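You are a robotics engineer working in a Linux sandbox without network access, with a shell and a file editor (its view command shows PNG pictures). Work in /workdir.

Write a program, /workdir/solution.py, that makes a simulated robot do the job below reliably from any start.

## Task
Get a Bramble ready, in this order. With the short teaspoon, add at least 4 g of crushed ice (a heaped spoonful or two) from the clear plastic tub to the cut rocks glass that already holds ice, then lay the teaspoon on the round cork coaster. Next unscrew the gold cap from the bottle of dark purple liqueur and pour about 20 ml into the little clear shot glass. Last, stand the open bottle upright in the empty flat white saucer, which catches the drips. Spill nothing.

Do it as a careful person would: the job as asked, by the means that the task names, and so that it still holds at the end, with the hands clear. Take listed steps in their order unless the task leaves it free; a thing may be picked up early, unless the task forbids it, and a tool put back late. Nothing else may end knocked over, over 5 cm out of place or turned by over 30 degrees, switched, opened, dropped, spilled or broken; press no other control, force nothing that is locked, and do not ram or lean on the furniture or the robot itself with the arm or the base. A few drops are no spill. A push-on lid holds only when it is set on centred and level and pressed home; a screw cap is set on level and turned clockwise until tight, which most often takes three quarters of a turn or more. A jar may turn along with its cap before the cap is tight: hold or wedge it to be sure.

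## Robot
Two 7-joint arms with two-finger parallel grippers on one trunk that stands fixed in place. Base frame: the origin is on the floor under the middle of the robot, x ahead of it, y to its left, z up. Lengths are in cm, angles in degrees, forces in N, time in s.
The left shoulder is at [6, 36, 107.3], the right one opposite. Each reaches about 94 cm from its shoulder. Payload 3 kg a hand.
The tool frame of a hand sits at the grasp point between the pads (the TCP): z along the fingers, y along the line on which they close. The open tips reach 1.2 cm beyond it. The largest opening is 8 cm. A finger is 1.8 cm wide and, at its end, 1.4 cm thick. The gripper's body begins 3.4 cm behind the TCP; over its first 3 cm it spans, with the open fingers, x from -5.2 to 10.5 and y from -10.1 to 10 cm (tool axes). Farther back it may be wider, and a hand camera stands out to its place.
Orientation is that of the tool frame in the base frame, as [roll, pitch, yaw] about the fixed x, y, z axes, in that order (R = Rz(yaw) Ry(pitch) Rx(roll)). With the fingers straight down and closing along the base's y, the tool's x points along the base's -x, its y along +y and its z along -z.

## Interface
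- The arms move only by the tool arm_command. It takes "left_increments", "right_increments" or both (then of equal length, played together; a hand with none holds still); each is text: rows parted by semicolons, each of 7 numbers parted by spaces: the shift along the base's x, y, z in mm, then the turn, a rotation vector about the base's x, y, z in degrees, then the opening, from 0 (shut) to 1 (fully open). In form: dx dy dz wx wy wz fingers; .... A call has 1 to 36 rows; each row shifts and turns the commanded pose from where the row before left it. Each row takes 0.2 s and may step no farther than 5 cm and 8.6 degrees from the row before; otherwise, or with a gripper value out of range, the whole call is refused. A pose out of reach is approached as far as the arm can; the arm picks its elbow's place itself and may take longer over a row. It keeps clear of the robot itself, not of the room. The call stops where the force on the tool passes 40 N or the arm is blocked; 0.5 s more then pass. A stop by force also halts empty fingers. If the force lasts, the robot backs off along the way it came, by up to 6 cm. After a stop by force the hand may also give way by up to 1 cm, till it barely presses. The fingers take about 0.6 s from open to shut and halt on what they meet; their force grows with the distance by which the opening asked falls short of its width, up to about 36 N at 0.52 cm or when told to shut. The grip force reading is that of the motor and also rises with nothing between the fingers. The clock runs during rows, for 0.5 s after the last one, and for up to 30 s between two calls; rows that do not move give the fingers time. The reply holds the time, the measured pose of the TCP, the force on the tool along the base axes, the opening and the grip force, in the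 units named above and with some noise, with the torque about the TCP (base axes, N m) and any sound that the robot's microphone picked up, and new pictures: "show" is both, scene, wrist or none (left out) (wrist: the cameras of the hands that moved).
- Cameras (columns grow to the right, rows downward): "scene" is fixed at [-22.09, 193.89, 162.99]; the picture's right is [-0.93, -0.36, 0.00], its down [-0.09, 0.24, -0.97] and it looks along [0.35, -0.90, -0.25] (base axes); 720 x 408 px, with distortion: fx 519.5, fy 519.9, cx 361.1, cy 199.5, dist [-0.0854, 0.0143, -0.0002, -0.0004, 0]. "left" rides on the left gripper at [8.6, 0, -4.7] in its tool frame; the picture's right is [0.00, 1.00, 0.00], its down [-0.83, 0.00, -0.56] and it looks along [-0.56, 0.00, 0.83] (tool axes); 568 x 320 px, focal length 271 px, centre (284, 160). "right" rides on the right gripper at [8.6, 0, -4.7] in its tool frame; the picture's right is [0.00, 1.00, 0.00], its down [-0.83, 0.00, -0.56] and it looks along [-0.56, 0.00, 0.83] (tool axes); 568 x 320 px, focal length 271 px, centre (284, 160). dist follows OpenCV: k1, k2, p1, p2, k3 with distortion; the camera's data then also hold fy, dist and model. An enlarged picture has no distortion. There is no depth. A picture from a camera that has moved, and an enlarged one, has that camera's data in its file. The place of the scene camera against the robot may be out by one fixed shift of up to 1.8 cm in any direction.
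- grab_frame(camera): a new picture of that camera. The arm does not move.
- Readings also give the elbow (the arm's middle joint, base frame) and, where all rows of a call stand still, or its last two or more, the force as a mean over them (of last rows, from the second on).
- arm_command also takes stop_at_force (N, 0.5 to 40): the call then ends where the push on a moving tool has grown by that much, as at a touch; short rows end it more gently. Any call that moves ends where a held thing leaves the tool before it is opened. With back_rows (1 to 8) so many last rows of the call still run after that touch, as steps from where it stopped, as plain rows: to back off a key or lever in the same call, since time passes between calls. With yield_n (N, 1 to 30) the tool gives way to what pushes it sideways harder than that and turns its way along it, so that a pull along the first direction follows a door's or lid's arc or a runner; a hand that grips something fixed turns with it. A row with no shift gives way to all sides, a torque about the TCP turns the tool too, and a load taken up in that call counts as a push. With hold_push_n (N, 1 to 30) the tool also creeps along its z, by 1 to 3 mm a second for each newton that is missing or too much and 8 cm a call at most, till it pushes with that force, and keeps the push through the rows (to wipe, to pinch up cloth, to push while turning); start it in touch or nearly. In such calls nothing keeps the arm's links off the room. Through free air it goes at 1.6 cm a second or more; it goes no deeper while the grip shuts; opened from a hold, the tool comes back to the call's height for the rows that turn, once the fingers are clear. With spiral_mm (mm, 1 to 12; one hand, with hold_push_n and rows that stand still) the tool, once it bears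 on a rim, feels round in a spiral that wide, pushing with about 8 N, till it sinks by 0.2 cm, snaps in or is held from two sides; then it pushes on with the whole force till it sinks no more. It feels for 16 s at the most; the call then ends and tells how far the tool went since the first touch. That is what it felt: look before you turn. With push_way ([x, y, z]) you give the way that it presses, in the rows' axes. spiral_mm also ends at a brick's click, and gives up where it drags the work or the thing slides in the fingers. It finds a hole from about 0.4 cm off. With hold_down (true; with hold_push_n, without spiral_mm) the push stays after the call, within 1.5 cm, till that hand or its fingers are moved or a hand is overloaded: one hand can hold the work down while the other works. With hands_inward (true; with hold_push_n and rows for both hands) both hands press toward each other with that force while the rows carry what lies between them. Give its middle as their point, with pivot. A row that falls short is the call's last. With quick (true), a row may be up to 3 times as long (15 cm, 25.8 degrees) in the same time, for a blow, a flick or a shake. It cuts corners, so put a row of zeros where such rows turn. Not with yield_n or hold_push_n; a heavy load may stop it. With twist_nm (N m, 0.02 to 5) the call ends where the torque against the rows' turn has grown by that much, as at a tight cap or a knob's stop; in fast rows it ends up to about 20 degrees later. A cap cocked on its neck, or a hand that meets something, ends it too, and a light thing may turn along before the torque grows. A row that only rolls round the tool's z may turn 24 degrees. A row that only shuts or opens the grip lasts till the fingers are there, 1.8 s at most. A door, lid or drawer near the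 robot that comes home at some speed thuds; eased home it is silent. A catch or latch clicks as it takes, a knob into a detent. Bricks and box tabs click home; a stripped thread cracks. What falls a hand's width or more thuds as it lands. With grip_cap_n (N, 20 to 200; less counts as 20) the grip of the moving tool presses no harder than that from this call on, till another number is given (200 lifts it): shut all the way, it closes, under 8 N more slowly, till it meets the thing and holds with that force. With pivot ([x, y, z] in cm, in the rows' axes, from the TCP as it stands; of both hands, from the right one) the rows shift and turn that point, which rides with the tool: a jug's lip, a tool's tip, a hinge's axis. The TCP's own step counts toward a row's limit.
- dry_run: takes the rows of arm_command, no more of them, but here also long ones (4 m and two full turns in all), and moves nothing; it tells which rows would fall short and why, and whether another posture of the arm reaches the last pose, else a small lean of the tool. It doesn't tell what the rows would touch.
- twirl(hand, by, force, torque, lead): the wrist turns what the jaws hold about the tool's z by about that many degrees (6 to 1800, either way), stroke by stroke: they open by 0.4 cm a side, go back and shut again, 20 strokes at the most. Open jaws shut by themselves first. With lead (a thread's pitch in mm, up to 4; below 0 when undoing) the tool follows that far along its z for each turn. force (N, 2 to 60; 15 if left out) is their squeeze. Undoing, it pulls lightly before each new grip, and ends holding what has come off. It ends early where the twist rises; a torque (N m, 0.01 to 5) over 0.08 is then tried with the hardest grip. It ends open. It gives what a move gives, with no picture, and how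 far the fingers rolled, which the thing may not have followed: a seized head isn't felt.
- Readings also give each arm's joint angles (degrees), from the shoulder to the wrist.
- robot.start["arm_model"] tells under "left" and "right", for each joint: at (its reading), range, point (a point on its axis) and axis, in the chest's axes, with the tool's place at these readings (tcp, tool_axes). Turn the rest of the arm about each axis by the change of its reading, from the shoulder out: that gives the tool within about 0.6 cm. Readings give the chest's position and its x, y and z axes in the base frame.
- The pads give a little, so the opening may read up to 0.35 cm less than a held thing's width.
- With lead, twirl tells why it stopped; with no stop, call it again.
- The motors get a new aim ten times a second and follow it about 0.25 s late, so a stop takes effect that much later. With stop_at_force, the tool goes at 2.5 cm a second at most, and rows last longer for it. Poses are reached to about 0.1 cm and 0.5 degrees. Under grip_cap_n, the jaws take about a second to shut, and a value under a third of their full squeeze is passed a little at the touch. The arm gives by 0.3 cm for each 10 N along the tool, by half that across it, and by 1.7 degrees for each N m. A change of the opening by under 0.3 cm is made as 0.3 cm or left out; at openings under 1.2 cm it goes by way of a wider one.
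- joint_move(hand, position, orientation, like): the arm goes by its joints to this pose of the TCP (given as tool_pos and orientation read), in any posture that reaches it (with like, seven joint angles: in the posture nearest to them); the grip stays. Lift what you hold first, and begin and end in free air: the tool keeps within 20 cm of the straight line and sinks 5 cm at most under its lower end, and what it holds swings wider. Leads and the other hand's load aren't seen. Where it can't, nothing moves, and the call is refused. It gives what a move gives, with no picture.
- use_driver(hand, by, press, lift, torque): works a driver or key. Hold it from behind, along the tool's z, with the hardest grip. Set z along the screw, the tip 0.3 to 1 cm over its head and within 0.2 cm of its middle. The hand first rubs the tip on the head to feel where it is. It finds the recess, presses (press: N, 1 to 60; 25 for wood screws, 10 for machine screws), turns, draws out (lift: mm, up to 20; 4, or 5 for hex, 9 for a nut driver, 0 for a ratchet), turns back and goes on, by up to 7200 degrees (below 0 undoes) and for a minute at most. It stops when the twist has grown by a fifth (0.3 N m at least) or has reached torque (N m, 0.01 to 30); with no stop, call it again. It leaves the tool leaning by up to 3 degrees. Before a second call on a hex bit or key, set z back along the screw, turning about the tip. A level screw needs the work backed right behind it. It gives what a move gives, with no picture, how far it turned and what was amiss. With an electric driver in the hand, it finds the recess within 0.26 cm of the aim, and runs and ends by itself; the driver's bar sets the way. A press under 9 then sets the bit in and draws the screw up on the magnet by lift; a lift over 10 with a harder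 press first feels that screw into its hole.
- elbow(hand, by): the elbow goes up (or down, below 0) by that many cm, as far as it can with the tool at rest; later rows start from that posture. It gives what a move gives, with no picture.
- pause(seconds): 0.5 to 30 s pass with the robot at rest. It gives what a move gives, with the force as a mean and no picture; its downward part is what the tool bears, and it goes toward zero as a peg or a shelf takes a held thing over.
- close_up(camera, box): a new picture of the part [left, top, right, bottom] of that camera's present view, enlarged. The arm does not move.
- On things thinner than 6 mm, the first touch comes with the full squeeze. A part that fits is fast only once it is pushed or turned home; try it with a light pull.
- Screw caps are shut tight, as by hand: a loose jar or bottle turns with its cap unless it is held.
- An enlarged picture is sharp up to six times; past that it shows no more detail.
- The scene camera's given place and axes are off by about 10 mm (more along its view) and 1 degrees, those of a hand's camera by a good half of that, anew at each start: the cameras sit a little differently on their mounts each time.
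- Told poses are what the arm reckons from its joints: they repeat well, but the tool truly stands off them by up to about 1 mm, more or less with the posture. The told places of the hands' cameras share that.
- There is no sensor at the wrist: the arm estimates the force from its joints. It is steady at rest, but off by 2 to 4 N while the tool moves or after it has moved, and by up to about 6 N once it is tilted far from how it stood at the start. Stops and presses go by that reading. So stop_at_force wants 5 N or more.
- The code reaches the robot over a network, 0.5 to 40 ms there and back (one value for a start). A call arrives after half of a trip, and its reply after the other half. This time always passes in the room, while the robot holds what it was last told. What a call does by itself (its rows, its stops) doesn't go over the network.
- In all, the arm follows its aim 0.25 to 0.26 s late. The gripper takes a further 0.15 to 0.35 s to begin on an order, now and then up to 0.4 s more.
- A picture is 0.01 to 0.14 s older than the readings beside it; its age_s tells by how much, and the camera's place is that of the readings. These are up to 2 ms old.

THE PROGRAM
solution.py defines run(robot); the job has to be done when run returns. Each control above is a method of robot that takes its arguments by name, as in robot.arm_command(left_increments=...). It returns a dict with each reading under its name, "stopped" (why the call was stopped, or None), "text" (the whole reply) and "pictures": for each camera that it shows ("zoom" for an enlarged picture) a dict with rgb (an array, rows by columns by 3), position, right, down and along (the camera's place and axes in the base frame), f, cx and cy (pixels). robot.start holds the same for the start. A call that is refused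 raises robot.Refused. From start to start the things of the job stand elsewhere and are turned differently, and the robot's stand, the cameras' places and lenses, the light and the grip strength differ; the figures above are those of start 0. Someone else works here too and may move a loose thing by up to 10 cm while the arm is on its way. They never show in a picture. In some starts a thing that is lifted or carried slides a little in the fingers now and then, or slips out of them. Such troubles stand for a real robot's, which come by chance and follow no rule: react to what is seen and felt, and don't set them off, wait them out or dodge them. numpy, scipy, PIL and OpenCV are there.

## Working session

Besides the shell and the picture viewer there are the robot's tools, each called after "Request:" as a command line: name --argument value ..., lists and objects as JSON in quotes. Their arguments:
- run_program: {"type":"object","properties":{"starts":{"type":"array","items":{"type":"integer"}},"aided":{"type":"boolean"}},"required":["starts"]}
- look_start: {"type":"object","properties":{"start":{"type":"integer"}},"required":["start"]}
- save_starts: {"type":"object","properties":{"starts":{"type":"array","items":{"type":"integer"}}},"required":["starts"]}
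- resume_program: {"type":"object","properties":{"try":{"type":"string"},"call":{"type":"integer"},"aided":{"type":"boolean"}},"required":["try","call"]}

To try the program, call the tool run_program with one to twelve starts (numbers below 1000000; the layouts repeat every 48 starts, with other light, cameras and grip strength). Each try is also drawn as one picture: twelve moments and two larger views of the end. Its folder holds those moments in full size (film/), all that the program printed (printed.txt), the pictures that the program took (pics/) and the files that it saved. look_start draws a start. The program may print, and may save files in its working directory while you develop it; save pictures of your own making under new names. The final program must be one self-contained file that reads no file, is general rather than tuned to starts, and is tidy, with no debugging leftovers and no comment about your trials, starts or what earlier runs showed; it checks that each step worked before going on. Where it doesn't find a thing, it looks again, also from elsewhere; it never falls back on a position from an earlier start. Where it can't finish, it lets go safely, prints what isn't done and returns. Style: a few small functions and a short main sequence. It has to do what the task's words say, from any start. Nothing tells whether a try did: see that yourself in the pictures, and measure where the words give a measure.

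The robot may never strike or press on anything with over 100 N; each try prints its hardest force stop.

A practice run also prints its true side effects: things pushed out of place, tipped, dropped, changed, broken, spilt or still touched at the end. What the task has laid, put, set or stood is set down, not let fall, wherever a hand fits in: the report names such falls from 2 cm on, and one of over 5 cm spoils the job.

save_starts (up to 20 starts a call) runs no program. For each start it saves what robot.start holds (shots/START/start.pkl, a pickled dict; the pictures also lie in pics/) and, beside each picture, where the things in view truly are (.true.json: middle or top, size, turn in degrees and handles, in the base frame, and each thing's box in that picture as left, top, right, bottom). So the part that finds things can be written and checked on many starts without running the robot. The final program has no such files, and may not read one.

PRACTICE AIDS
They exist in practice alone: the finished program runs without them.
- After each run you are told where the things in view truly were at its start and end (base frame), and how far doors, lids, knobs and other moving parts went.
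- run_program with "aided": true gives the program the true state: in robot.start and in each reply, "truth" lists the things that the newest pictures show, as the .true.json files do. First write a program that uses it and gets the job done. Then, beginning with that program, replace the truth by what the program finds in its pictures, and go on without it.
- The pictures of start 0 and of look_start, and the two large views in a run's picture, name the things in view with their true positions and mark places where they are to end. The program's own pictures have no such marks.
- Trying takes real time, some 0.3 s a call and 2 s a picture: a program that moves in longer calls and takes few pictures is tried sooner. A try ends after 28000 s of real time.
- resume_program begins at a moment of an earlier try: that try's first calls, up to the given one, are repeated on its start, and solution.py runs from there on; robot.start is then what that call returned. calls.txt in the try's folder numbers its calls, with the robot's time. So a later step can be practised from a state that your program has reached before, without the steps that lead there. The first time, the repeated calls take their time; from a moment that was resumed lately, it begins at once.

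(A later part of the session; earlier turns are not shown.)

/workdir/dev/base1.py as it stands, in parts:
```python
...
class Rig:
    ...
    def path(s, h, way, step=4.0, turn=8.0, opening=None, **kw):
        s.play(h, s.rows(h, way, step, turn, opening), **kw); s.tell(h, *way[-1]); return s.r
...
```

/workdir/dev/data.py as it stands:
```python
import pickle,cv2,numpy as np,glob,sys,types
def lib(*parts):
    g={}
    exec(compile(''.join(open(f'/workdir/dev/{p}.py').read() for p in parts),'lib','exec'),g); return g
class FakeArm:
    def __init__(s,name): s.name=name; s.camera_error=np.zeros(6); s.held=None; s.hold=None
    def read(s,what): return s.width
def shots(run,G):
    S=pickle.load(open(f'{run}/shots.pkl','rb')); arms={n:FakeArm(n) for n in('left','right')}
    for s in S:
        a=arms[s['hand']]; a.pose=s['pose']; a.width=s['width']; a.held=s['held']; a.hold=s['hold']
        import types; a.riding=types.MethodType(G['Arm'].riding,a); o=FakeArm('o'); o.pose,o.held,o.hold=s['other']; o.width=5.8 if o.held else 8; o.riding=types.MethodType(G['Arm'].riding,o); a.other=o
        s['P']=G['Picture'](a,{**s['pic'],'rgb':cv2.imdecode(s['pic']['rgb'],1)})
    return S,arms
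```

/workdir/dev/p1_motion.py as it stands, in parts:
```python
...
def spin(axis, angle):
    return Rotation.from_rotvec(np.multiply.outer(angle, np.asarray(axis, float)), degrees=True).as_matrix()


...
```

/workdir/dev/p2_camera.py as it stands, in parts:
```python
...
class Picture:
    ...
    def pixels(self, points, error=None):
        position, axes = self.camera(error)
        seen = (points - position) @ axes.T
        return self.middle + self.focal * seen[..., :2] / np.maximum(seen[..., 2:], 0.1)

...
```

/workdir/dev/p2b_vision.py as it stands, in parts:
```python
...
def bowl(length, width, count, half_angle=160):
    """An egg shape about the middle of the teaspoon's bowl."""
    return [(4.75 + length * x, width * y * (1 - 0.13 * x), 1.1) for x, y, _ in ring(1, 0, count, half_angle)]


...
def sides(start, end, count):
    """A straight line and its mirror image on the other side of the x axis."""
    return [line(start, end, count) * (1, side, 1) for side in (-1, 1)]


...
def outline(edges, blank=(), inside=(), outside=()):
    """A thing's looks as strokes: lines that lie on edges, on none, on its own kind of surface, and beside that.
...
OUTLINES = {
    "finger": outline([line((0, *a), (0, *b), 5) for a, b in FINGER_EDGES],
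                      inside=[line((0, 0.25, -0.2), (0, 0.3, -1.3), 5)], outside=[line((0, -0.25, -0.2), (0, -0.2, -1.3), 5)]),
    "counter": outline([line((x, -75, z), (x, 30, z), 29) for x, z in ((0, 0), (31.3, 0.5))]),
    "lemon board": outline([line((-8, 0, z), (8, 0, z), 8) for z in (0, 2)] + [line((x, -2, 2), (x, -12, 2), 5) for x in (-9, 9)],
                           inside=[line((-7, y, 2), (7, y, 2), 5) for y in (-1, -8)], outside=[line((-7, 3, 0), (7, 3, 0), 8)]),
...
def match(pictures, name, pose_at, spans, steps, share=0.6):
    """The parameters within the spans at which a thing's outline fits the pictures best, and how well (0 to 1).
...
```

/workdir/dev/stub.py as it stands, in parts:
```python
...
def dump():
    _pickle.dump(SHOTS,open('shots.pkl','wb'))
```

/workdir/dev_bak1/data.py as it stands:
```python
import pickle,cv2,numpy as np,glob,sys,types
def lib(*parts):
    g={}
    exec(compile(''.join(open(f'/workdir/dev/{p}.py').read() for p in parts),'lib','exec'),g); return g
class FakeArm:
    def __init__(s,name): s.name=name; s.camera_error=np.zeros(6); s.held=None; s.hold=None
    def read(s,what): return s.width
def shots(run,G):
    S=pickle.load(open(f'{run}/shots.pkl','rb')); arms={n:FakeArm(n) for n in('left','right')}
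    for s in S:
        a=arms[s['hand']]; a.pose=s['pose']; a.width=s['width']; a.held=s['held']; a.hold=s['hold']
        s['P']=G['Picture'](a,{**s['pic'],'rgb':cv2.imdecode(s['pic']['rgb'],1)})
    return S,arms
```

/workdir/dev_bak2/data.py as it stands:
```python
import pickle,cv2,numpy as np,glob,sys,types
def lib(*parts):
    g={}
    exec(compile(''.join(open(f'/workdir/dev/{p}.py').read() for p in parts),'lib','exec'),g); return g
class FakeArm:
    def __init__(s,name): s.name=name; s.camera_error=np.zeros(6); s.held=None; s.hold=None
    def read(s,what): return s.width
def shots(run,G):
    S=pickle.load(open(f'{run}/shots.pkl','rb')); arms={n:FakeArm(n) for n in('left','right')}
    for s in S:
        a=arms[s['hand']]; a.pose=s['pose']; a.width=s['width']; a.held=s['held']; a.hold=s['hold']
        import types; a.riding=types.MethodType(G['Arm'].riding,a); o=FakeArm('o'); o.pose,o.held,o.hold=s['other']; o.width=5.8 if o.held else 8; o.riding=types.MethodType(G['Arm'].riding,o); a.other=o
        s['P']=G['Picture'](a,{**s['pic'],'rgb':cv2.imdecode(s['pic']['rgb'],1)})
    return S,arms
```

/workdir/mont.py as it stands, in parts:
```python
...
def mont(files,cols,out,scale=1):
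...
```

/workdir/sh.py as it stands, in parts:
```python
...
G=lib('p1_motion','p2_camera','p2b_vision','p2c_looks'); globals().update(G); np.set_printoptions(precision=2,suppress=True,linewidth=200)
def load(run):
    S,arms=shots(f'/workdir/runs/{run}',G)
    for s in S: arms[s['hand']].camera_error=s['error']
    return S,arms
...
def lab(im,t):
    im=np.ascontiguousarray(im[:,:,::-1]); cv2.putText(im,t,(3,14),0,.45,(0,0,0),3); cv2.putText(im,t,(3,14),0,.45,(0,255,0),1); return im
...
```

```bash
cd /workdir && cat > t63.py <<'E'
from sh import *
ims=[]
for run in sorted(r.split('/')[-2] for r in glob.glob('runs/0[12]*/shots.pkl')):
    if run<'019': continue
    S,_=load(run)
    for i,s in enumerate(S):
        if s['tag']!='check_spoon' or 'teaspoon' not in s['seen']: continue
        P=s['P']; P.arm.camera_error=s['error']; (p,R),hold=s['pose'],s['hold']; t=s['truth']['teaspoon']
        def pose_at(params):
            tool = R @ spin((0, 1, 0), params[:, 1]) @ spin(hold[1][:,0], params[:,2])
            offsets = hold[0] + params[:, :1] * (hold[1] @ (1,0,.15))+params[:,3:]*(0,1,0)
            return p + (tool @ offsets[..., None])[..., 0], tool @ hold[1]
        h=hold[0].copy(); h[1]=0; hold=(h,hold[1])
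        b,sc=match([P],'empty bowl',pose_at,(2,20,36,0),(.15,2,6,.1))
        b2,sc2=match([P],'empty bowl',pose_at,(2,20,0,.5),(.15,2,6,.1))
        print(run,i,'tilt',t['tilt'],'w',s['width'],'roll fit',b[:3],'%.2f'%sc,' side fit',b2[[0,1,3]],'%.2f'%sc2)
        if t['tilt']>12 or len(ims)<3:
            pos,ax=[x[0] for x in pose_at(b[None])]; im=P.rgb.copy()
            for u,v in P.pixels(pos+np.array(bowl(2.23,1.405,24))@ax.T): cv2.circle(im,(int(u+.5),int(v+.5)),1,(255,0,0),-1)
            ims.append(lab(im[:,170:400],f'{run[4:]} {i} t{t["tilt"]} r{b[2]:.0f}'))
mont(ims,6,'v/a.png')
E
python3 t63.py
```

```text
019_start10 16 tilt 3 w 0.61 roll fit [ 0.08  1.33 -5.33] 0.64  side fit [ 0.27 -0.44  0.06] 0.64
019_start10 22 tilt 2 w 0.61 roll fit [-0.03  0.44  1.33] 0.63  side fit [-0.03  0.44 -0.03] 0.64
019_start10 28 tilt 2 w 0.61 roll fit [-0.07  0.44  0.67] 0.58  side fit [-0.07  0.44 -0.01] 0.58
019_start2 14 tilt 0 w 0.62 roll fit [ 0.1   0.22 -2.  ] 0.72  side fit [0.1  0.22 0.02] 0.71
019_start2 20 tilt 9 w 0.55 roll fit [-0.58 -8.44 -2.67] 0.71  side fit [-0.57 -8.67  0.03] 0.71
019_start2 26 tilt 7 w 0.55 roll fit [-0.43 -7.11 -2.67] 0.61  side fit [-0.43 -6.89  0.04] 0.58
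019_start5 14 tilt 2 w 0.56 roll fit [ 0.18  1.11 -2.67] 0.50  side fit [0.23 0.22 0.02] 0.49
019_start5 20 tilt 2 w 0.56 roll fit [-0.07  0.44 -4.  ] 0.62  side fit [-0.05  0.22  0.04] 0.61
019_start5 26 tilt 6 w 0.53 roll fit [-0.07 -0.44  2.67] 0.60  side fit [-0.08  0.   -0.02] 0.59
019_start6 19 tilt 18 w 0.57 roll fit [ 0.05  2.   20.  ] 0.52  side fit [ 0.45 -2.   -0.37] 0.45
019_start6 25 tilt 20 w 0.57 roll fit [ 0.8  -9.56 19.33] 0.40  side fit [ 0.25 -0.22 -0.4 ] 0.32
019_start7 14 tilt 0 w 0.57 roll fit [ 0.02  0.44 -6.67] 0.46  side fit [0.05 0.   0.08] 0.45
019_start7 23 tilt 3 w 0.53 roll fit [ 0.02 -0.22 -8.67] 0.65  side fit [ 0.07 -0.89  0.11] 0.64
019_start8 25 tilt 5 w 0.63 roll fit [-0.12  0.67 -4.  ] 0.58  side fit [-0.12  0.67  0.04] 0.59
019_start8 31 tilt 6 w 0.59 roll fit [-0.45 -4.44 -5.33] 0.57  side fit [-0.38 -4.89  0.07] 0.56
019_start8 37 tilt 5 w 0.56 roll fit [-0.87 -4.22  0.  ] 0.55  side fit [-0.87 -4.22  0.  ] 0.55
019_start9 16 tilt 3 w 0.6 roll fit [-0.2   1.56 -4.67] 0.66  side fit [-0.18  1.56  0.08] 0.69
019_start9 22 tilt 3 w 0.6 roll fit [-0.02 -0.44  0.67] 0.63  side fit [-0.02 -0.67 -0.02] 0.63
019_start9 28 tilt 2 w 0.6 roll fit [ 0.23 -1.56  0.67] 0.56  side fit [ 0.23 -1.56 -0.01] 0.56
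020_start1 16 tilt 1 w 0.61 roll fit [-0.1   0.89 -0.67] 0.64  side fit [-0.1   0.89  0.01] 0.65
020_start1 22 tilt 2 w 0.61 roll fit [0.02 0.22 0.  ] 0.57  side fit [0.02 0.22 0.  ] 0.57
020_start1 28 tilt 2 w 0.61 roll fit [-0.02  0.    1.33] 0.53  side fit [-0.02  0.   -0.01] 0.53
020_start10 17 tilt 27 w 0.51 roll fit [-0.35  2.   30.67] 0.39  side fit [-0.03 -3.78 -0.5 ] 0.43
020_start10 23 tilt 30 w 0.51 roll fit [-0.25  3.33 31.33] 0.35  side fit [-0.22  8.   -0.26] 0.35
020_start10 71 tilt 2 w 0.64 roll fit [-0.18  0.89 -3.33] 0.63  side fit [-0.15  0.67  0.06] 0.69
020_start10 77 tilt 2 w 0.64 roll fit [ 0.03 -0.44  0.  ] 0.67  side fit [ 0.03 -0.44  0.  ] 0.67
020_start11 15 tilt 1 w 0.62 roll fit [ 0.02  2.44 -2.67] 0.53  side fit [0.   2.44 0.04] 0.53
020_start11 21 tilt 6 w 0.59 roll fit [-0.35 -3.56  0.  ] 0.53  side fit [-0.35 -3.56  0.  ] 0.53
020_start11 27 tilt 5 w 0.59 roll fit [-0.07 -1.33 -1.33] 0.48  side fit [-0.07 -1.33  0.01] 0.47
020_start12 28 tilt 22 w 0.57 roll fit [-0.07  1.11 34.67] 0.47  side fit [ 0.5  -4.67 -0.37] 0.42
020_start12 46 tilt 1 w 0.62 roll fit [ -0.27   6.   -16.  ] 0.39  side fit [0.   2.44 0.24] 0.46
020_start12 52 tilt 3 w 0.59 roll fit [ -0.08   0.89 -12.  ] 0.57  side fit [-0.1   0.89  0.16] 0.57
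020_start12 58 tilt 9 w 0.57 roll fit [-0.43 -4.67 -6.  ] 0.58  side fit [-0.47 -4.    0.08] 0.57
020_start28 14 tilt 0 w 0.54 roll fit [ 0.15  0.67 -3.33] 0.62  side fit [0.15 0.67 0.04] 0.62
020_start28 34 tilt 0 w 0.62 roll fit [ 0.13  0.44 -2.67] 0.66  side fit [0.13 0.44 0.03] 0.64
020_start28 40 tilt 2 w 0.57 roll fit [-0.42  0.22  2.  ] 0.58  side fit [-0.42  0.   -0.03] 0.57
020_start28 46 tilt 2 w 0.57 roll fit [-0.02  0.67  2.  ] 0.61  side fit [-0.02  0.67 -0.03] 0.62
020_start3 16 tilt 1 w 0.58 roll fit [-0.28  1.33 -5.33] 0.55  side fit [-0.35  1.78  0.08] 0.53
020_start3 22 tilt 2 w 0.58 roll fit [ 0.07 -0.22 -1.33] 0.64  side fit [0.03 0.22 0.01] 0.64
020_start3 28 tilt 1 w 0.58 roll fit [-0.07  0.89  2.  ] 0.59  side fit [-0.05  0.44 -0.03] 0.60
020_start6 19 tilt 17 w 0.57 roll fit [-0.08 -0.89 34.67] 0.47  side fit [ 0.03 -1.56 -0.26] 0.52
020_start6 25 tilt 19 w 0.57 roll fit [ 0.13 -3.11  5.33] 0.41  side fit [ 0.15 -3.11 -0.06] 0.39
020_start6 31 tilt 21 w 0.55 roll fit [ 1.02 -7.33 24.  ] 0.45  side fit [-0.35  9.78 -0.33] 0.45
020_start7 14 tilt 1 w 0.53 roll fit [ 0.08 -0.22 -4.67] 0.44  side fit [0.07 0.   0.07] 0.45
020_start7 23 tilt 7 w 0.5 roll fit [-0.25 -0.89  2.  ] 0.62  side fit [-0.25 -0.89 -0.02] 0.63
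020_start7 29 tilt 8 w 0.5 roll fit [0.   0.22 3.33] 0.66  side fit [ 0.    0.   -0.06] 0.67
```

View /workdir/v/a.png

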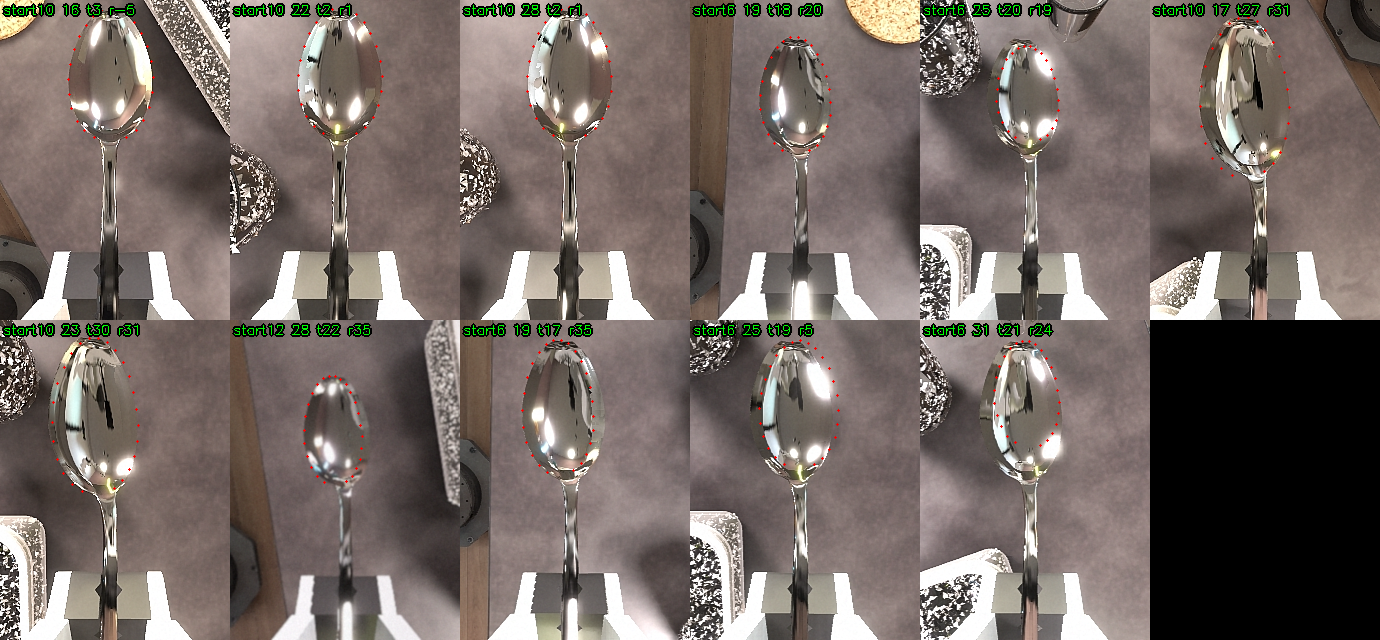

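```bash
cd /workdir && cat > t63.py <<'E'
from sh import *
import pickle,os,time
if not os.path.exists('/tmp/cs.pkl') or len(sys.argv)>1:
    D=[]
    for run in sorted(r.split('/')[-2] for r in glob.glob('runs/0*/shots.pkl')):
        if run<'018': continue
        S,_=load(run)
        D+=[(run,i) for i,s in enumerate(S) if s['tag']=='check_spoon' and 'teaspoon' in s['seen']]
    pickle.dump(D,open('/tmp/cs.pkl','wb'))
D=pickle.load(open('/tmp/cs.pkl','rb')); C={}
V={'a':outline([bowl(2.23, 1.405, 30),*sides((-1,.27,.95),(2,.21,1.3),6)], blank=[bowl(2.43, 1.6, 24, 150)], outside=[bowl(1.63, 0.91, 8)]),
   'b':outline([bowl(2.23, 1.405, 30),*sides((-1,.25,.95),(2,.21,1.3),6)], blank=[bowl(2.43, 1.6, 24, 150),*sides((-1,.45,.95),(2,.41,1.3),5)], outside=[bowl(1.63, 0.91, 8)])}
OUTLINES.update(V); G['IN_HAND']+=tuple(V)
for run,i in D:
    if run not in C: C={run:load(run)[0]}
    s=C[run][i]
    P=s['P']; P.arm.camera_error=s['error']; (p,R),hold=s['pose'],s['hold']; t=s['truth']['teaspoon']
    h=hold[0].copy(); h[1]=0; hold=(h,hold[1])
    def pose_at(params):
        tool = R @ spin((0, 1, 0), params[:, 1]) @ spin(hold[1]@(1,0,.125), params[:,2])
        offsets = hold[0] + params[:, :1] * (hold[1] @ (1,0,.15))
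        return p + (tool @ offsets[..., None])[..., 0]+params[:,3:]*R[:,1], tool @ hold[1]
    out=[]
    for v in V:
        b,sc=match([P],v,pose_at,(1.5,14,32,.3),(.15,2,8,.1)); out.append('%s %.2f'%(b,sc))
    print(run,i,'tilt',t['tilt'],'w',s['width'],*out,flush=True)
E
time python3 t63.py
```

```text
018_start0 15 tilt 1 w 0.62 [0.15 1.33 2.67 0.04] 0.58 [0.15 1.33 2.67 0.04] 0.58
018_start0 21 tilt 2 w 0.62 [ 0.23 -0.89 -2.67 -0.04] 0.54 [ 0.22 -0.67 -2.67 -0.04] 0.59
018_start0 27 tilt 7 w 0.62 [-0.45  9.56 -2.67 -0.06] 0.49 [-0.45  9.33  0.    0.01] 0.54
018_start0 33 tilt 7 w 0.62 [ 0.23 -1.56 16.89  0.34] 0.49 [-0.42  8.89 -4.44 -0.06] 0.51
018_start0 39 tilt 6 w 0.62 [ 0.08 -1.56 18.67  0.39] 0.50 [-0.23  1.33 18.67  0.36] 0.49
018_start0 45 tilt 6 w 0.62 [-1.58  8.89 -8.   -0.06] 0.44 [  0.67  -7.33 -17.78  -0.16] 0.43
018_start0 51 tilt 7 w 0.62 [ -0.1    0.22 -22.22  -0.36] 0.53 [ -0.03  -0.44 -19.56  -0.29] 0.50
018_start2 14 tilt 1 w 0.62 [ 0.33 -0.89  2.67  0.06] 0.65 [ 0.32 -0.67  0.   -0.02] 0.64
018_start2 20 tilt 4 w 0.59 [ -0.82   5.56 -13.33  -0.24] 0.50 [ -0.8    5.33 -13.33  -0.24] 0.52
018_start2 26 tilt 3 w 0.55 [-0.77 -3.56  0.    0.01] 0.59 [-0.73 -4.   -0.89 -0.02] 0.62
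018_start2 32 tilt 6 w 0.51 [-1.08 -9.11 -2.67 -0.06] 0.51 [-1.08 -8.89 -3.56 -0.08] 0.54
018_start2 38 tilt 6 w 0.51 [ -0.93  -6.22 -26.67  -0.39] 0.49 [ -0.48 -10.     0.     0.  ] 0.49
018_start2 39 tilt 6 w 0.51 [-0.1   2.   -2.67 -0.07] 0.55 [-0.07  1.78 -2.67 -0.07] 0.58
018_start2 40 tilt 6 w 0.51 [-0.05  3.33 -2.67 -0.06] 0.55 [-0.02  2.89 -2.67 -0.06] 0.58
018_start2 41 tilt 6 w 0.51 [-0.33  7.11 -2.67 -0.07] 0.55 [-0.33  7.11 -2.67 -0.06] 0.58
018_start2 42 tilt 6 w 0.51 [-0.32  6.89 -2.67 -0.07] 0.56 [-0.28  6.67 -3.56 -0.08] 0.59
018_start5 14 tilt 0 w 0.59 [-0.12  0.89  1.78  0.04] 0.66 [-0.12  1.11  1.78  0.06] 0.69
018_start5 20 tilt 0 w 0.59 [ 0.37 -1.56 -6.22 -0.12] 0.56 [ 0.35 -1.11 -6.22 -0.11] 0.59
018_start5 29 tilt 5 w 0.5 [-1.62 -8.22  1.78  0.08] 0.49 [-1.63 -7.56  2.67  0.1 ] 0.52
018_start5 35 tilt 12 w 0.5 [  0.32  -5.56 -33.78  -0.32] 0.49 [ 0.4  -9.56 22.22  0.13] 0.52
018_start5 41 tilt 9 w 0.5 [-0.15 13.56 -0.89 -0.09] 0.49 [-0.17 13.78  0.89 -0.06] 0.50
018_start5 47 tilt 10 w 0.48 [-0.3  -0.67  2.67  0.  ] 0.45 [-0.3  -0.67  2.67  0.  ] 0.53
018_start5 53 tilt 6 w 0.45 [ -0.17 -10.44  26.67   0.2 ] 0.51 [  0.12 -15.33  -8.    -0.03] 0.52
018_start5 54 tilt 6 w 0.45 [ 0.07  9.56 -0.89 -0.01] 0.62 [ 0.07  9.56 -0.89 -0.01] 0.62
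018_start5 55 tilt 6 w 0.45 [-0.07 10.44 -2.67 -0.06] 0.63 [-0.07 10.44 -2.67 -0.06] 0.63
018_start5 56 tilt 6 w 0.45 [-0.1  10.89 -2.67 -0.04] 0.63 [-0.1  10.89 -2.67 -0.04] 0.63
018_start8 14 tilt 1 w 0.59 [ 0.22 -7.33 12.44  0.18] 0.55 [ 0.27 -8.    9.78  0.12] 0.56
018_start8 22 tilt 5 w 0.59 [-0.15  3.56  0.89  0.06] 0.54 [-0.15  3.56  0.89  0.06] 0.58
018_start8 28 tilt 2 w 0.59 [-0.25 -2.22  0.    0.02] 0.56 [  0.17  -8.89 -12.44  -0.11] 0.55
018_start8 34 tilt 2 w 0.53 [-0.63 -3.56  3.56  0.14] 0.57 [-0.63 -3.56  3.56  0.14] 0.59
018_start8 40 tilt 6 w 0.53 [  0.33 -13.78  -0.89   0.01] 0.65 [  0.33 -13.78  -0.89   0.01] 0.70
019_start10 16 tilt 3 w 0.61 [ 0.27 -0.44 -0.89  0.02] 0.67 [0.23 0.   0.   0.06] 0.65
019_start10 22 tilt 2 w 0.61 [-0.02  0.22  0.   -0.03] 0.65 [-0.02  0.22 -2.67 -0.11] 0.66
019_start10 28 tilt 2 w 0.61 [ 0.03 -0.67  0.    0.  ] 0.63 [-0.08  0.44  2.67  0.08] 0.63
019_start2 14 tilt 0 w 0.62 [ 0.08  0.44 -2.67 -0.06] 0.73 [ 0.07  0.67 -2.67 -0.06] 0.73
019_start2 20 tilt 9 w 0.55 [-0.58 -8.44 -2.67 -0.04] 0.74 [-0.57 -8.67 -2.67 -0.04] 0.77
019_start2 26 tilt 7 w 0.55 [-0.47 -6.67 -3.56 -0.06] 0.67 [-0.47 -6.67 -3.56 -0.06] 0.70
019_start5 14 tilt 2 w 0.56 [ 0.18  1.11 -2.67 -0.04] 0.54 [0.17 1.33 0.   0.03] 0.55
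019_start5 20 tilt 2 w 0.56 [-0.05  0.44 -4.44 -0.06] 0.69 [-0.07  0.67 -3.56 -0.04] 0.68
019_start5 26 tilt 6 w 0.53 [-0.07 -0.44  5.33  0.11] 0.67 [-0.07 -0.44  5.33  0.11] 0.68
019_start6 19 tilt 18 w 0.57 [ 0.07  2.   18.67  0.27] 0.57 [ 0.07  2.   18.67  0.27] 0.55
019_start6 25 tilt 20 w 0.57 [-0.02  2.89 24.89  0.38] 0.50 [-0.02  2.89 24.89  0.38] 0.49
019_start7 14 tilt 0 w 0.57 [ 0.03  0.22 -6.22 -0.08] 0.57 [ 0.03  0.22 -6.22 -0.08] 0.58
019_start7 23 tilt 3 w 0.53 [ 0.    0.   -4.44 -0.02] 0.69 [ 0.02 -0.22 -3.56  0.01] 0.70
019_start8 25 tilt 5 w 0.63 [-0.13  0.67  0.89  0.08] 0.61 [-0.13  0.67  1.78  0.11] 0.60
019_start8 31 tilt 6 w 0.59 [-0.32 -5.78 -1.78  0.02] 0.59 [-0.32 -5.78 -1.78  0.02] 0.60
019_start8 37 tilt 5 w 0.56 [-0.88 -4.    0.89  0.02] 0.60 [-0.87 -4.44 -0.89 -0.02] 0.61
019_start9 16 tilt 3 w 0.6 [-0.2   1.78 -2.67  0.  ] 0.72 [-0.2   1.78 -2.67  0.  ] 0.72
019_start9 22 tilt 3 w 0.6 [-0.03 -0.44 -2.67 -0.09] 0.67 [-0.02 -0.44 -2.67 -0.09] 0.69
019_start9 28 tilt 2 w 0.6 [-0.05  0.89  1.78  0.04] 0.61 [-0.05  0.89  0.89  0.01] 0.61
020_start1 16 tilt 1 w 0.61 [-0.12  1.11  0.    0.01] 0.66 [-0.1   0.89 -3.56 -0.09] 0.64
020_start1 22 tilt 2 w 0.61 [ 0.02  0.22 -0.89 -0.02] 0.57 [ 0.    0.44 -0.89 -0.02] 0.58
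020_start1 28 tilt 2 w 0.61 [-0.03  0.22 -0.89 -0.04] 0.58 [-0.05  0.44 -0.89 -0.04] 0.59
020_start10 17 tilt 27 w 0.51 [-0.2   0.67 30.22  0.38] 0.54 [-0.22  1.11 30.22  0.39] 0.51
020_start10 23 tilt 30 w 0.51 [-0.22  3.78 31.11  0.38] 0.50 [ 0.1  15.56 -6.22 -0.07] 0.48
020_start10 71 tilt 2 w 0.64 [-0.18  0.89  0.89  0.09] 0.69 [-0.2   1.11  0.    0.06] 0.67
020_start10 77 tilt 2 w 0.64 [ 0.02 -0.22 -0.89 -0.02] 0.69 [ 0.02 -0.22 -1.78 -0.06] 0.70
020_start11 15 tilt 1 w 0.62 [  0.38  -5.78 -16.    -0.18] 0.55 [ 0.    2.67 -5.33 -0.12] 0.54
020_start11 21 tilt 6 w 0.59 [-0.35 -3.56  2.67  0.09] 0.58 [-0.45 -2.22  2.67  0.08] 0.58
020_start11 27 tilt 5 w 0.59 [ 0.   -2.22  0.    0.01] 0.55 [ 0.   -2.22  0.    0.02] 0.55
020_start12 28 tilt 22 w 0.57 [  0.37 -14.44  37.33   0.19] 0.46 [ 0.17 -0.89  2.67 -0.24] 0.39
020_start12 46 tilt 1 w 0.62 [ -0.47   8.44 -14.22  -0.19] 0.50 [ -0.45   8.22 -13.33  -0.16] 0.49
020_start12 52 tilt 3 w 0.59 [-0.05  0.22 -2.67  0.08] 0.59 [ 0.   -0.22 -8.   -0.08] 0.58
020_start12 58 tilt 9 w 0.57 [-0.45 -4.67 -7.11 -0.11] 0.63 [-0.47 -4.22 -5.33 -0.06] 0.61
020_start28 14 tilt 0 w 0.54 [ 0.15  0.67 -7.11 -0.16] 0.64 [ 0.15  0.67 -5.33 -0.11] 0.70
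020_start28 34 tilt 0 w 0.62 [ 0.18  0.   -2.67 -0.04] 0.67 [ 0.22 -0.44 -2.67 -0.03] 0.66
020_start28 40 tilt 2 w 0.57 [-0.4   0.    1.78  0.02] 0.65 [-0.4   0.    2.67  0.04] 0.65
020_start28 46 tilt 2 w 0.57 [-0.02  0.67  0.89 -0.01] 0.67 [ 0.    0.44  0.   -0.03] 0.65
020_start3 16 tilt 1 w 0.58 [-0.3   1.56 -5.33 -0.08] 0.63 [-0.33  1.56 -5.33 -0.08] 0.63
020_start3 22 tilt 2 w 0.58 [ 0.13 -1.11 -0.89  0.01] 0.67 [ 0.12 -0.89 -2.67 -0.04] 0.71
020_start3 28 tilt 1 w 0.58 [-0.03  0.22  0.   -0.02] 0.62 [-0.02  0.22 -2.67 -0.11] 0.63
020_start6 19 tilt 17 w 0.57 [-0.22  2.44 21.33  0.39] 0.58 [-0.22  2.44 20.44  0.37] 0.59
020_start6 25 tilt 19 w 0.57 [-0.23  3.56 18.67  0.22] 0.52 [-0.23  3.56 19.56  0.24] 0.51
020_start6 31 tilt 21 w 0.55 [-0.33 10.44 21.33  0.27] 0.55 [-0.33 10.44 21.33  0.27] 0.55
020_start7 14 tilt 1 w 0.53 [ 0.12 -0.67 -5.33 -0.08] 0.52 [ 0.12 -0.67 -5.33 -0.08] 0.53
020_start7 23 tilt 7 w 0.5 [-0.28 -0.22  3.56  0.08] 0.66 [-0.28 -0.22  5.33  0.13] 0.67
020_start7 29 tilt 8 w 0.5 [-0.02  0.44  3.56  0.04] 0.72 [-0.02  0.44  3.56  0.04] 0.72
real	0m54.435s
user	1m29.640s
sys	0m2.192s
```

```bash
cd /workdir && cat > t63.py <<'E'
from sh import *
import pickle,os,time
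D=pickle.load(open('/tmp/cs.pkl','rb')); C={}
V={'a':outline([bowl(2.23, 1.405, 30),*sides((-1,.27,.95),(2,.21,1.3),6)], blank=[bowl(2.43, 1.6, 24, 150)], outside=[bowl(1.63, 0.91, 8)]),
   'b':outline([bowl(2.23, 1.405, 30),*sides((-1,.25,.95),(2,.21,1.3),6)], blank=[bowl(2.43, 1.6, 24, 150),*sides((-1,.45,.95),(2,.41,1.3),5)], outside=[bowl(1.63, 0.91, 8)])}
OUTLINES.update(V); G['IN_HAND']+=tuple(V)
for run,i in D:
    if run<'019': continue
    if run not in C: C={run:load(run)[0]}
    s=C[run][i]
    P=s['P']; P.arm.camera_error=s['error']; (p,R),hold=s['pose'],s['hold']; t=s['truth']['teaspoon']
    h=hold[0].copy(); h[1]=0; hold=(h,hold[1])
    def pose_at(params):
        tool = R @ spin((0, 1, 0), params[:, 1])
        roll=spin((1,0,.125), params[:,2]); c=np.array([-2.3,0,.75])
        offsets = hold[0] + (params[:, :1] * (1,0,.15)+c-roll@c)@hold[1].T+params[:,3:]*(0,1,0)
        return p + (tool @ offsets[..., None])[..., 0], tool @ hold[1]@roll
    out=[]
    for v,sd in (('a',0),('b',0),('a',.1),('b',.1),('empty bowl',0)):
        b,sc=match([P],v,pose_at,(1.5,14,32,sd),(.15,2,8,.1)); out.append('%4.0f %.2f|'%(b[2],sc))
    print(run,i,'tilt %2d'%t['tilt'],'w %.2f'%s['width'],*out,flush=True)
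E
time python3 t63.py
```

```text
019_start10 16 tilt  3 w 0.61   -4 0.66|   -4 0.64|   -2 0.67|   -1 0.65|   -4 0.64|
019_start10 22 tilt  2 w 0.61    2 0.66|    2 0.65|   -2 0.65|   -3 0.65|    2 0.64|
019_start10 28 tilt  2 w 0.61    0 0.63|    0 0.62|    0 0.63|    3 0.63|    1 0.58|
019_start2 14 tilt  0 w 0.62   -2 0.72|   -2 0.72|   -4 0.73|   -3 0.73|   -2 0.71|
019_start2 20 tilt  9 w 0.55   -3 0.74|   -3 0.77|   -3 0.74|   -3 0.77|   -3 0.71|
019_start2 26 tilt  7 w 0.55   -4 0.67|   -4 0.70|   -4 0.67|   -3 0.70|   -4 0.61|
019_start5 14 tilt  2 w 0.56   -3 0.54|   -3 0.54|   -4 0.54|   -5 0.55|   -2 0.50|
019_start5 20 tilt  2 w 0.56   -4 0.69|   -4 0.68|   -4 0.69|   -4 0.68|   -4 0.62|
019_start5 26 tilt  6 w 0.53    3 0.64|    3 0.65|    5 0.67|    5 0.68|    3 0.61|
019_start6 19 tilt 18 w 0.57   21 0.54|   21 0.53|   19 0.57|   19 0.55|   21 0.52|
019_start6 25 tilt 20 w 0.57   27 0.51|   26 0.48|   25 0.51|   25 0.49|   27 0.43|
019_start7 14 tilt  0 w 0.57   -6 0.57|   -6 0.58|   -6 0.57|   -6 0.58|   -6 0.48|
019_start7 23 tilt  3 w 0.53   -7 0.64|   -7 0.66|   -4 0.69|   -4 0.70|   -7 0.66|
019_start8 25 tilt  5 w 0.63   -4 0.56|   -4 0.54|    1 0.61|    2 0.60|   -4 0.59|
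019_start8 31 tilt  6 w 0.59   -5 0.55|   -5 0.57|   -2 0.58|   -2 0.60|   -4 0.56|
019_start8 37 tilt  5 w 0.56    0 0.60|    0 0.60|    0 0.60|   -1 0.61|    0 0.55|
019_start9 16 tilt  3 w 0.60   -5 0.70|   -5 0.70|   -3 0.72|   -3 0.72|   -5 0.69|
019_start9 22 tilt  3 w 0.60    1 0.66|    1 0.66|   -3 0.67|   -3 0.69|    1 0.62|
019_start9 28 tilt  2 w 0.60    1 0.61|    1 0.61|    1 0.61|    1 0.61|    1 0.56|
020_start1 16 tilt  1 w 0.61   -1 0.66|   -1 0.64|    0 0.66|   -3 0.64|   -1 0.64|
020_start1 22 tilt  2 w 0.61    0 0.57|    0 0.58|   -1 0.57|   -2 0.58|    0 0.57|
020_start1 28 tilt  2 w 0.61    1 0.57|    1 0.58|   -1 0.58|   -1 0.59|    1 0.53|
020_start10 17 tilt 27 w 0.51   33 0.49|   33 0.47|   30 0.52|   31 0.50|   33 0.40|
020_start10 23 tilt 30 w 0.51   36 0.50|   -8 0.47|   35 0.51|   -6 0.48|   36 0.39|
020_start10 71 tilt  2 w 0.64   -4 0.64|   -4 0.64|    1 0.69|    0 0.67|   -4 0.65|
020_start10 77 tilt  2 w 0.64    0 0.69|    0 0.69|   -1 0.69|   -2 0.70|    0 0.67|
020_start11 15 tilt  1 w 0.62   -3 0.54|   -3 0.53|   -4 0.55|   -5 0.54|   -4 0.53|
020_start11 21 tilt  6 w 0.59    0 0.56|    0 0.57|    4 0.58|    3 0.58|    0 0.53|
020_start11 27 tilt  5 w 0.59   -2 0.55|   -1 0.55|   -1 0.55|    0 0.55|   -2 0.48|
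020_start12 28 tilt 22 w 0.57   22 0.46|   21 0.43|   23 0.46|   23 0.44|   22 0.40|
020_start12 46 tilt  1 w 0.62  -16 0.49|  -16 0.45|  -15 0.50|  -12 0.48|  -16 0.43|
020_start12 52 tilt  3 w 0.59  -11 0.58|  -10 0.56|   -3 0.59|   -7 0.58|  -11 0.53|
020_start12 58 tilt  9 w 0.57   -7 0.62|   -7 0.61|   -5 0.62|   -5 0.61|   -7 0.60|
020_start28 14 tilt  0 w 0.54   -4 0.61|   -4 0.67|   -5 0.65|   -5 0.70|   -4 0.63|
020_start28 34 tilt  0 w 0.62   -3 0.67|   -3 0.66|   -3 0.67|   -3 0.66|   -3 0.65|
020_start28 40 tilt  2 w 0.57    3 0.65|    3 0.65|    3 0.65|    4 0.65|    3 0.59|
020_start28 46 tilt  2 w 0.57    3 0.67|    3 0.66|    2 0.67|    2 0.66|    3 0.62|
020_start3 16 tilt  1 w 0.58   -6 0.62|   -6 0.62|   -5 0.63|   -5 0.63|   -6 0.57|
020_start3 22 tilt  2 w 0.58   -2 0.66|   -2 0.72|   -1 0.67|   -2 0.72|   -1 0.64|
020_start3 28 tilt  1 w 0.58    2 0.62|    2 0.63|    1 0.62|   -3 0.63|    2 0.58|
020_start6 19 tilt 17 w 0.57   17 0.56|   17 0.55|   21 0.58|   20 0.58|   17 0.47|
020_start6 25 tilt 19 w 0.57    7 0.52|   23 0.51|   19 0.53|   20 0.52|   36 0.41|
020_start6 31 tilt 21 w 0.55   25 0.54|   25 0.53|   21 0.56|   22 0.55|   25 0.42|
020_start7 14 tilt  1 w 0.53   -5 0.52|   -5 0.53|   -6 0.53|   -6 0.53|   -5 0.47|
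020_start7 23 tilt  7 w 0.50    2 0.66|    2 0.66|    4 0.66|    5 0.67|    2 0.62|
020_start7 29 tilt  8 w 0.50    4 0.72|    4 0.72|    4 0.72|    4 0.72|    4 0.66|
real	0m44.778s
user	1m20.407s
sys	0m1.009s
```

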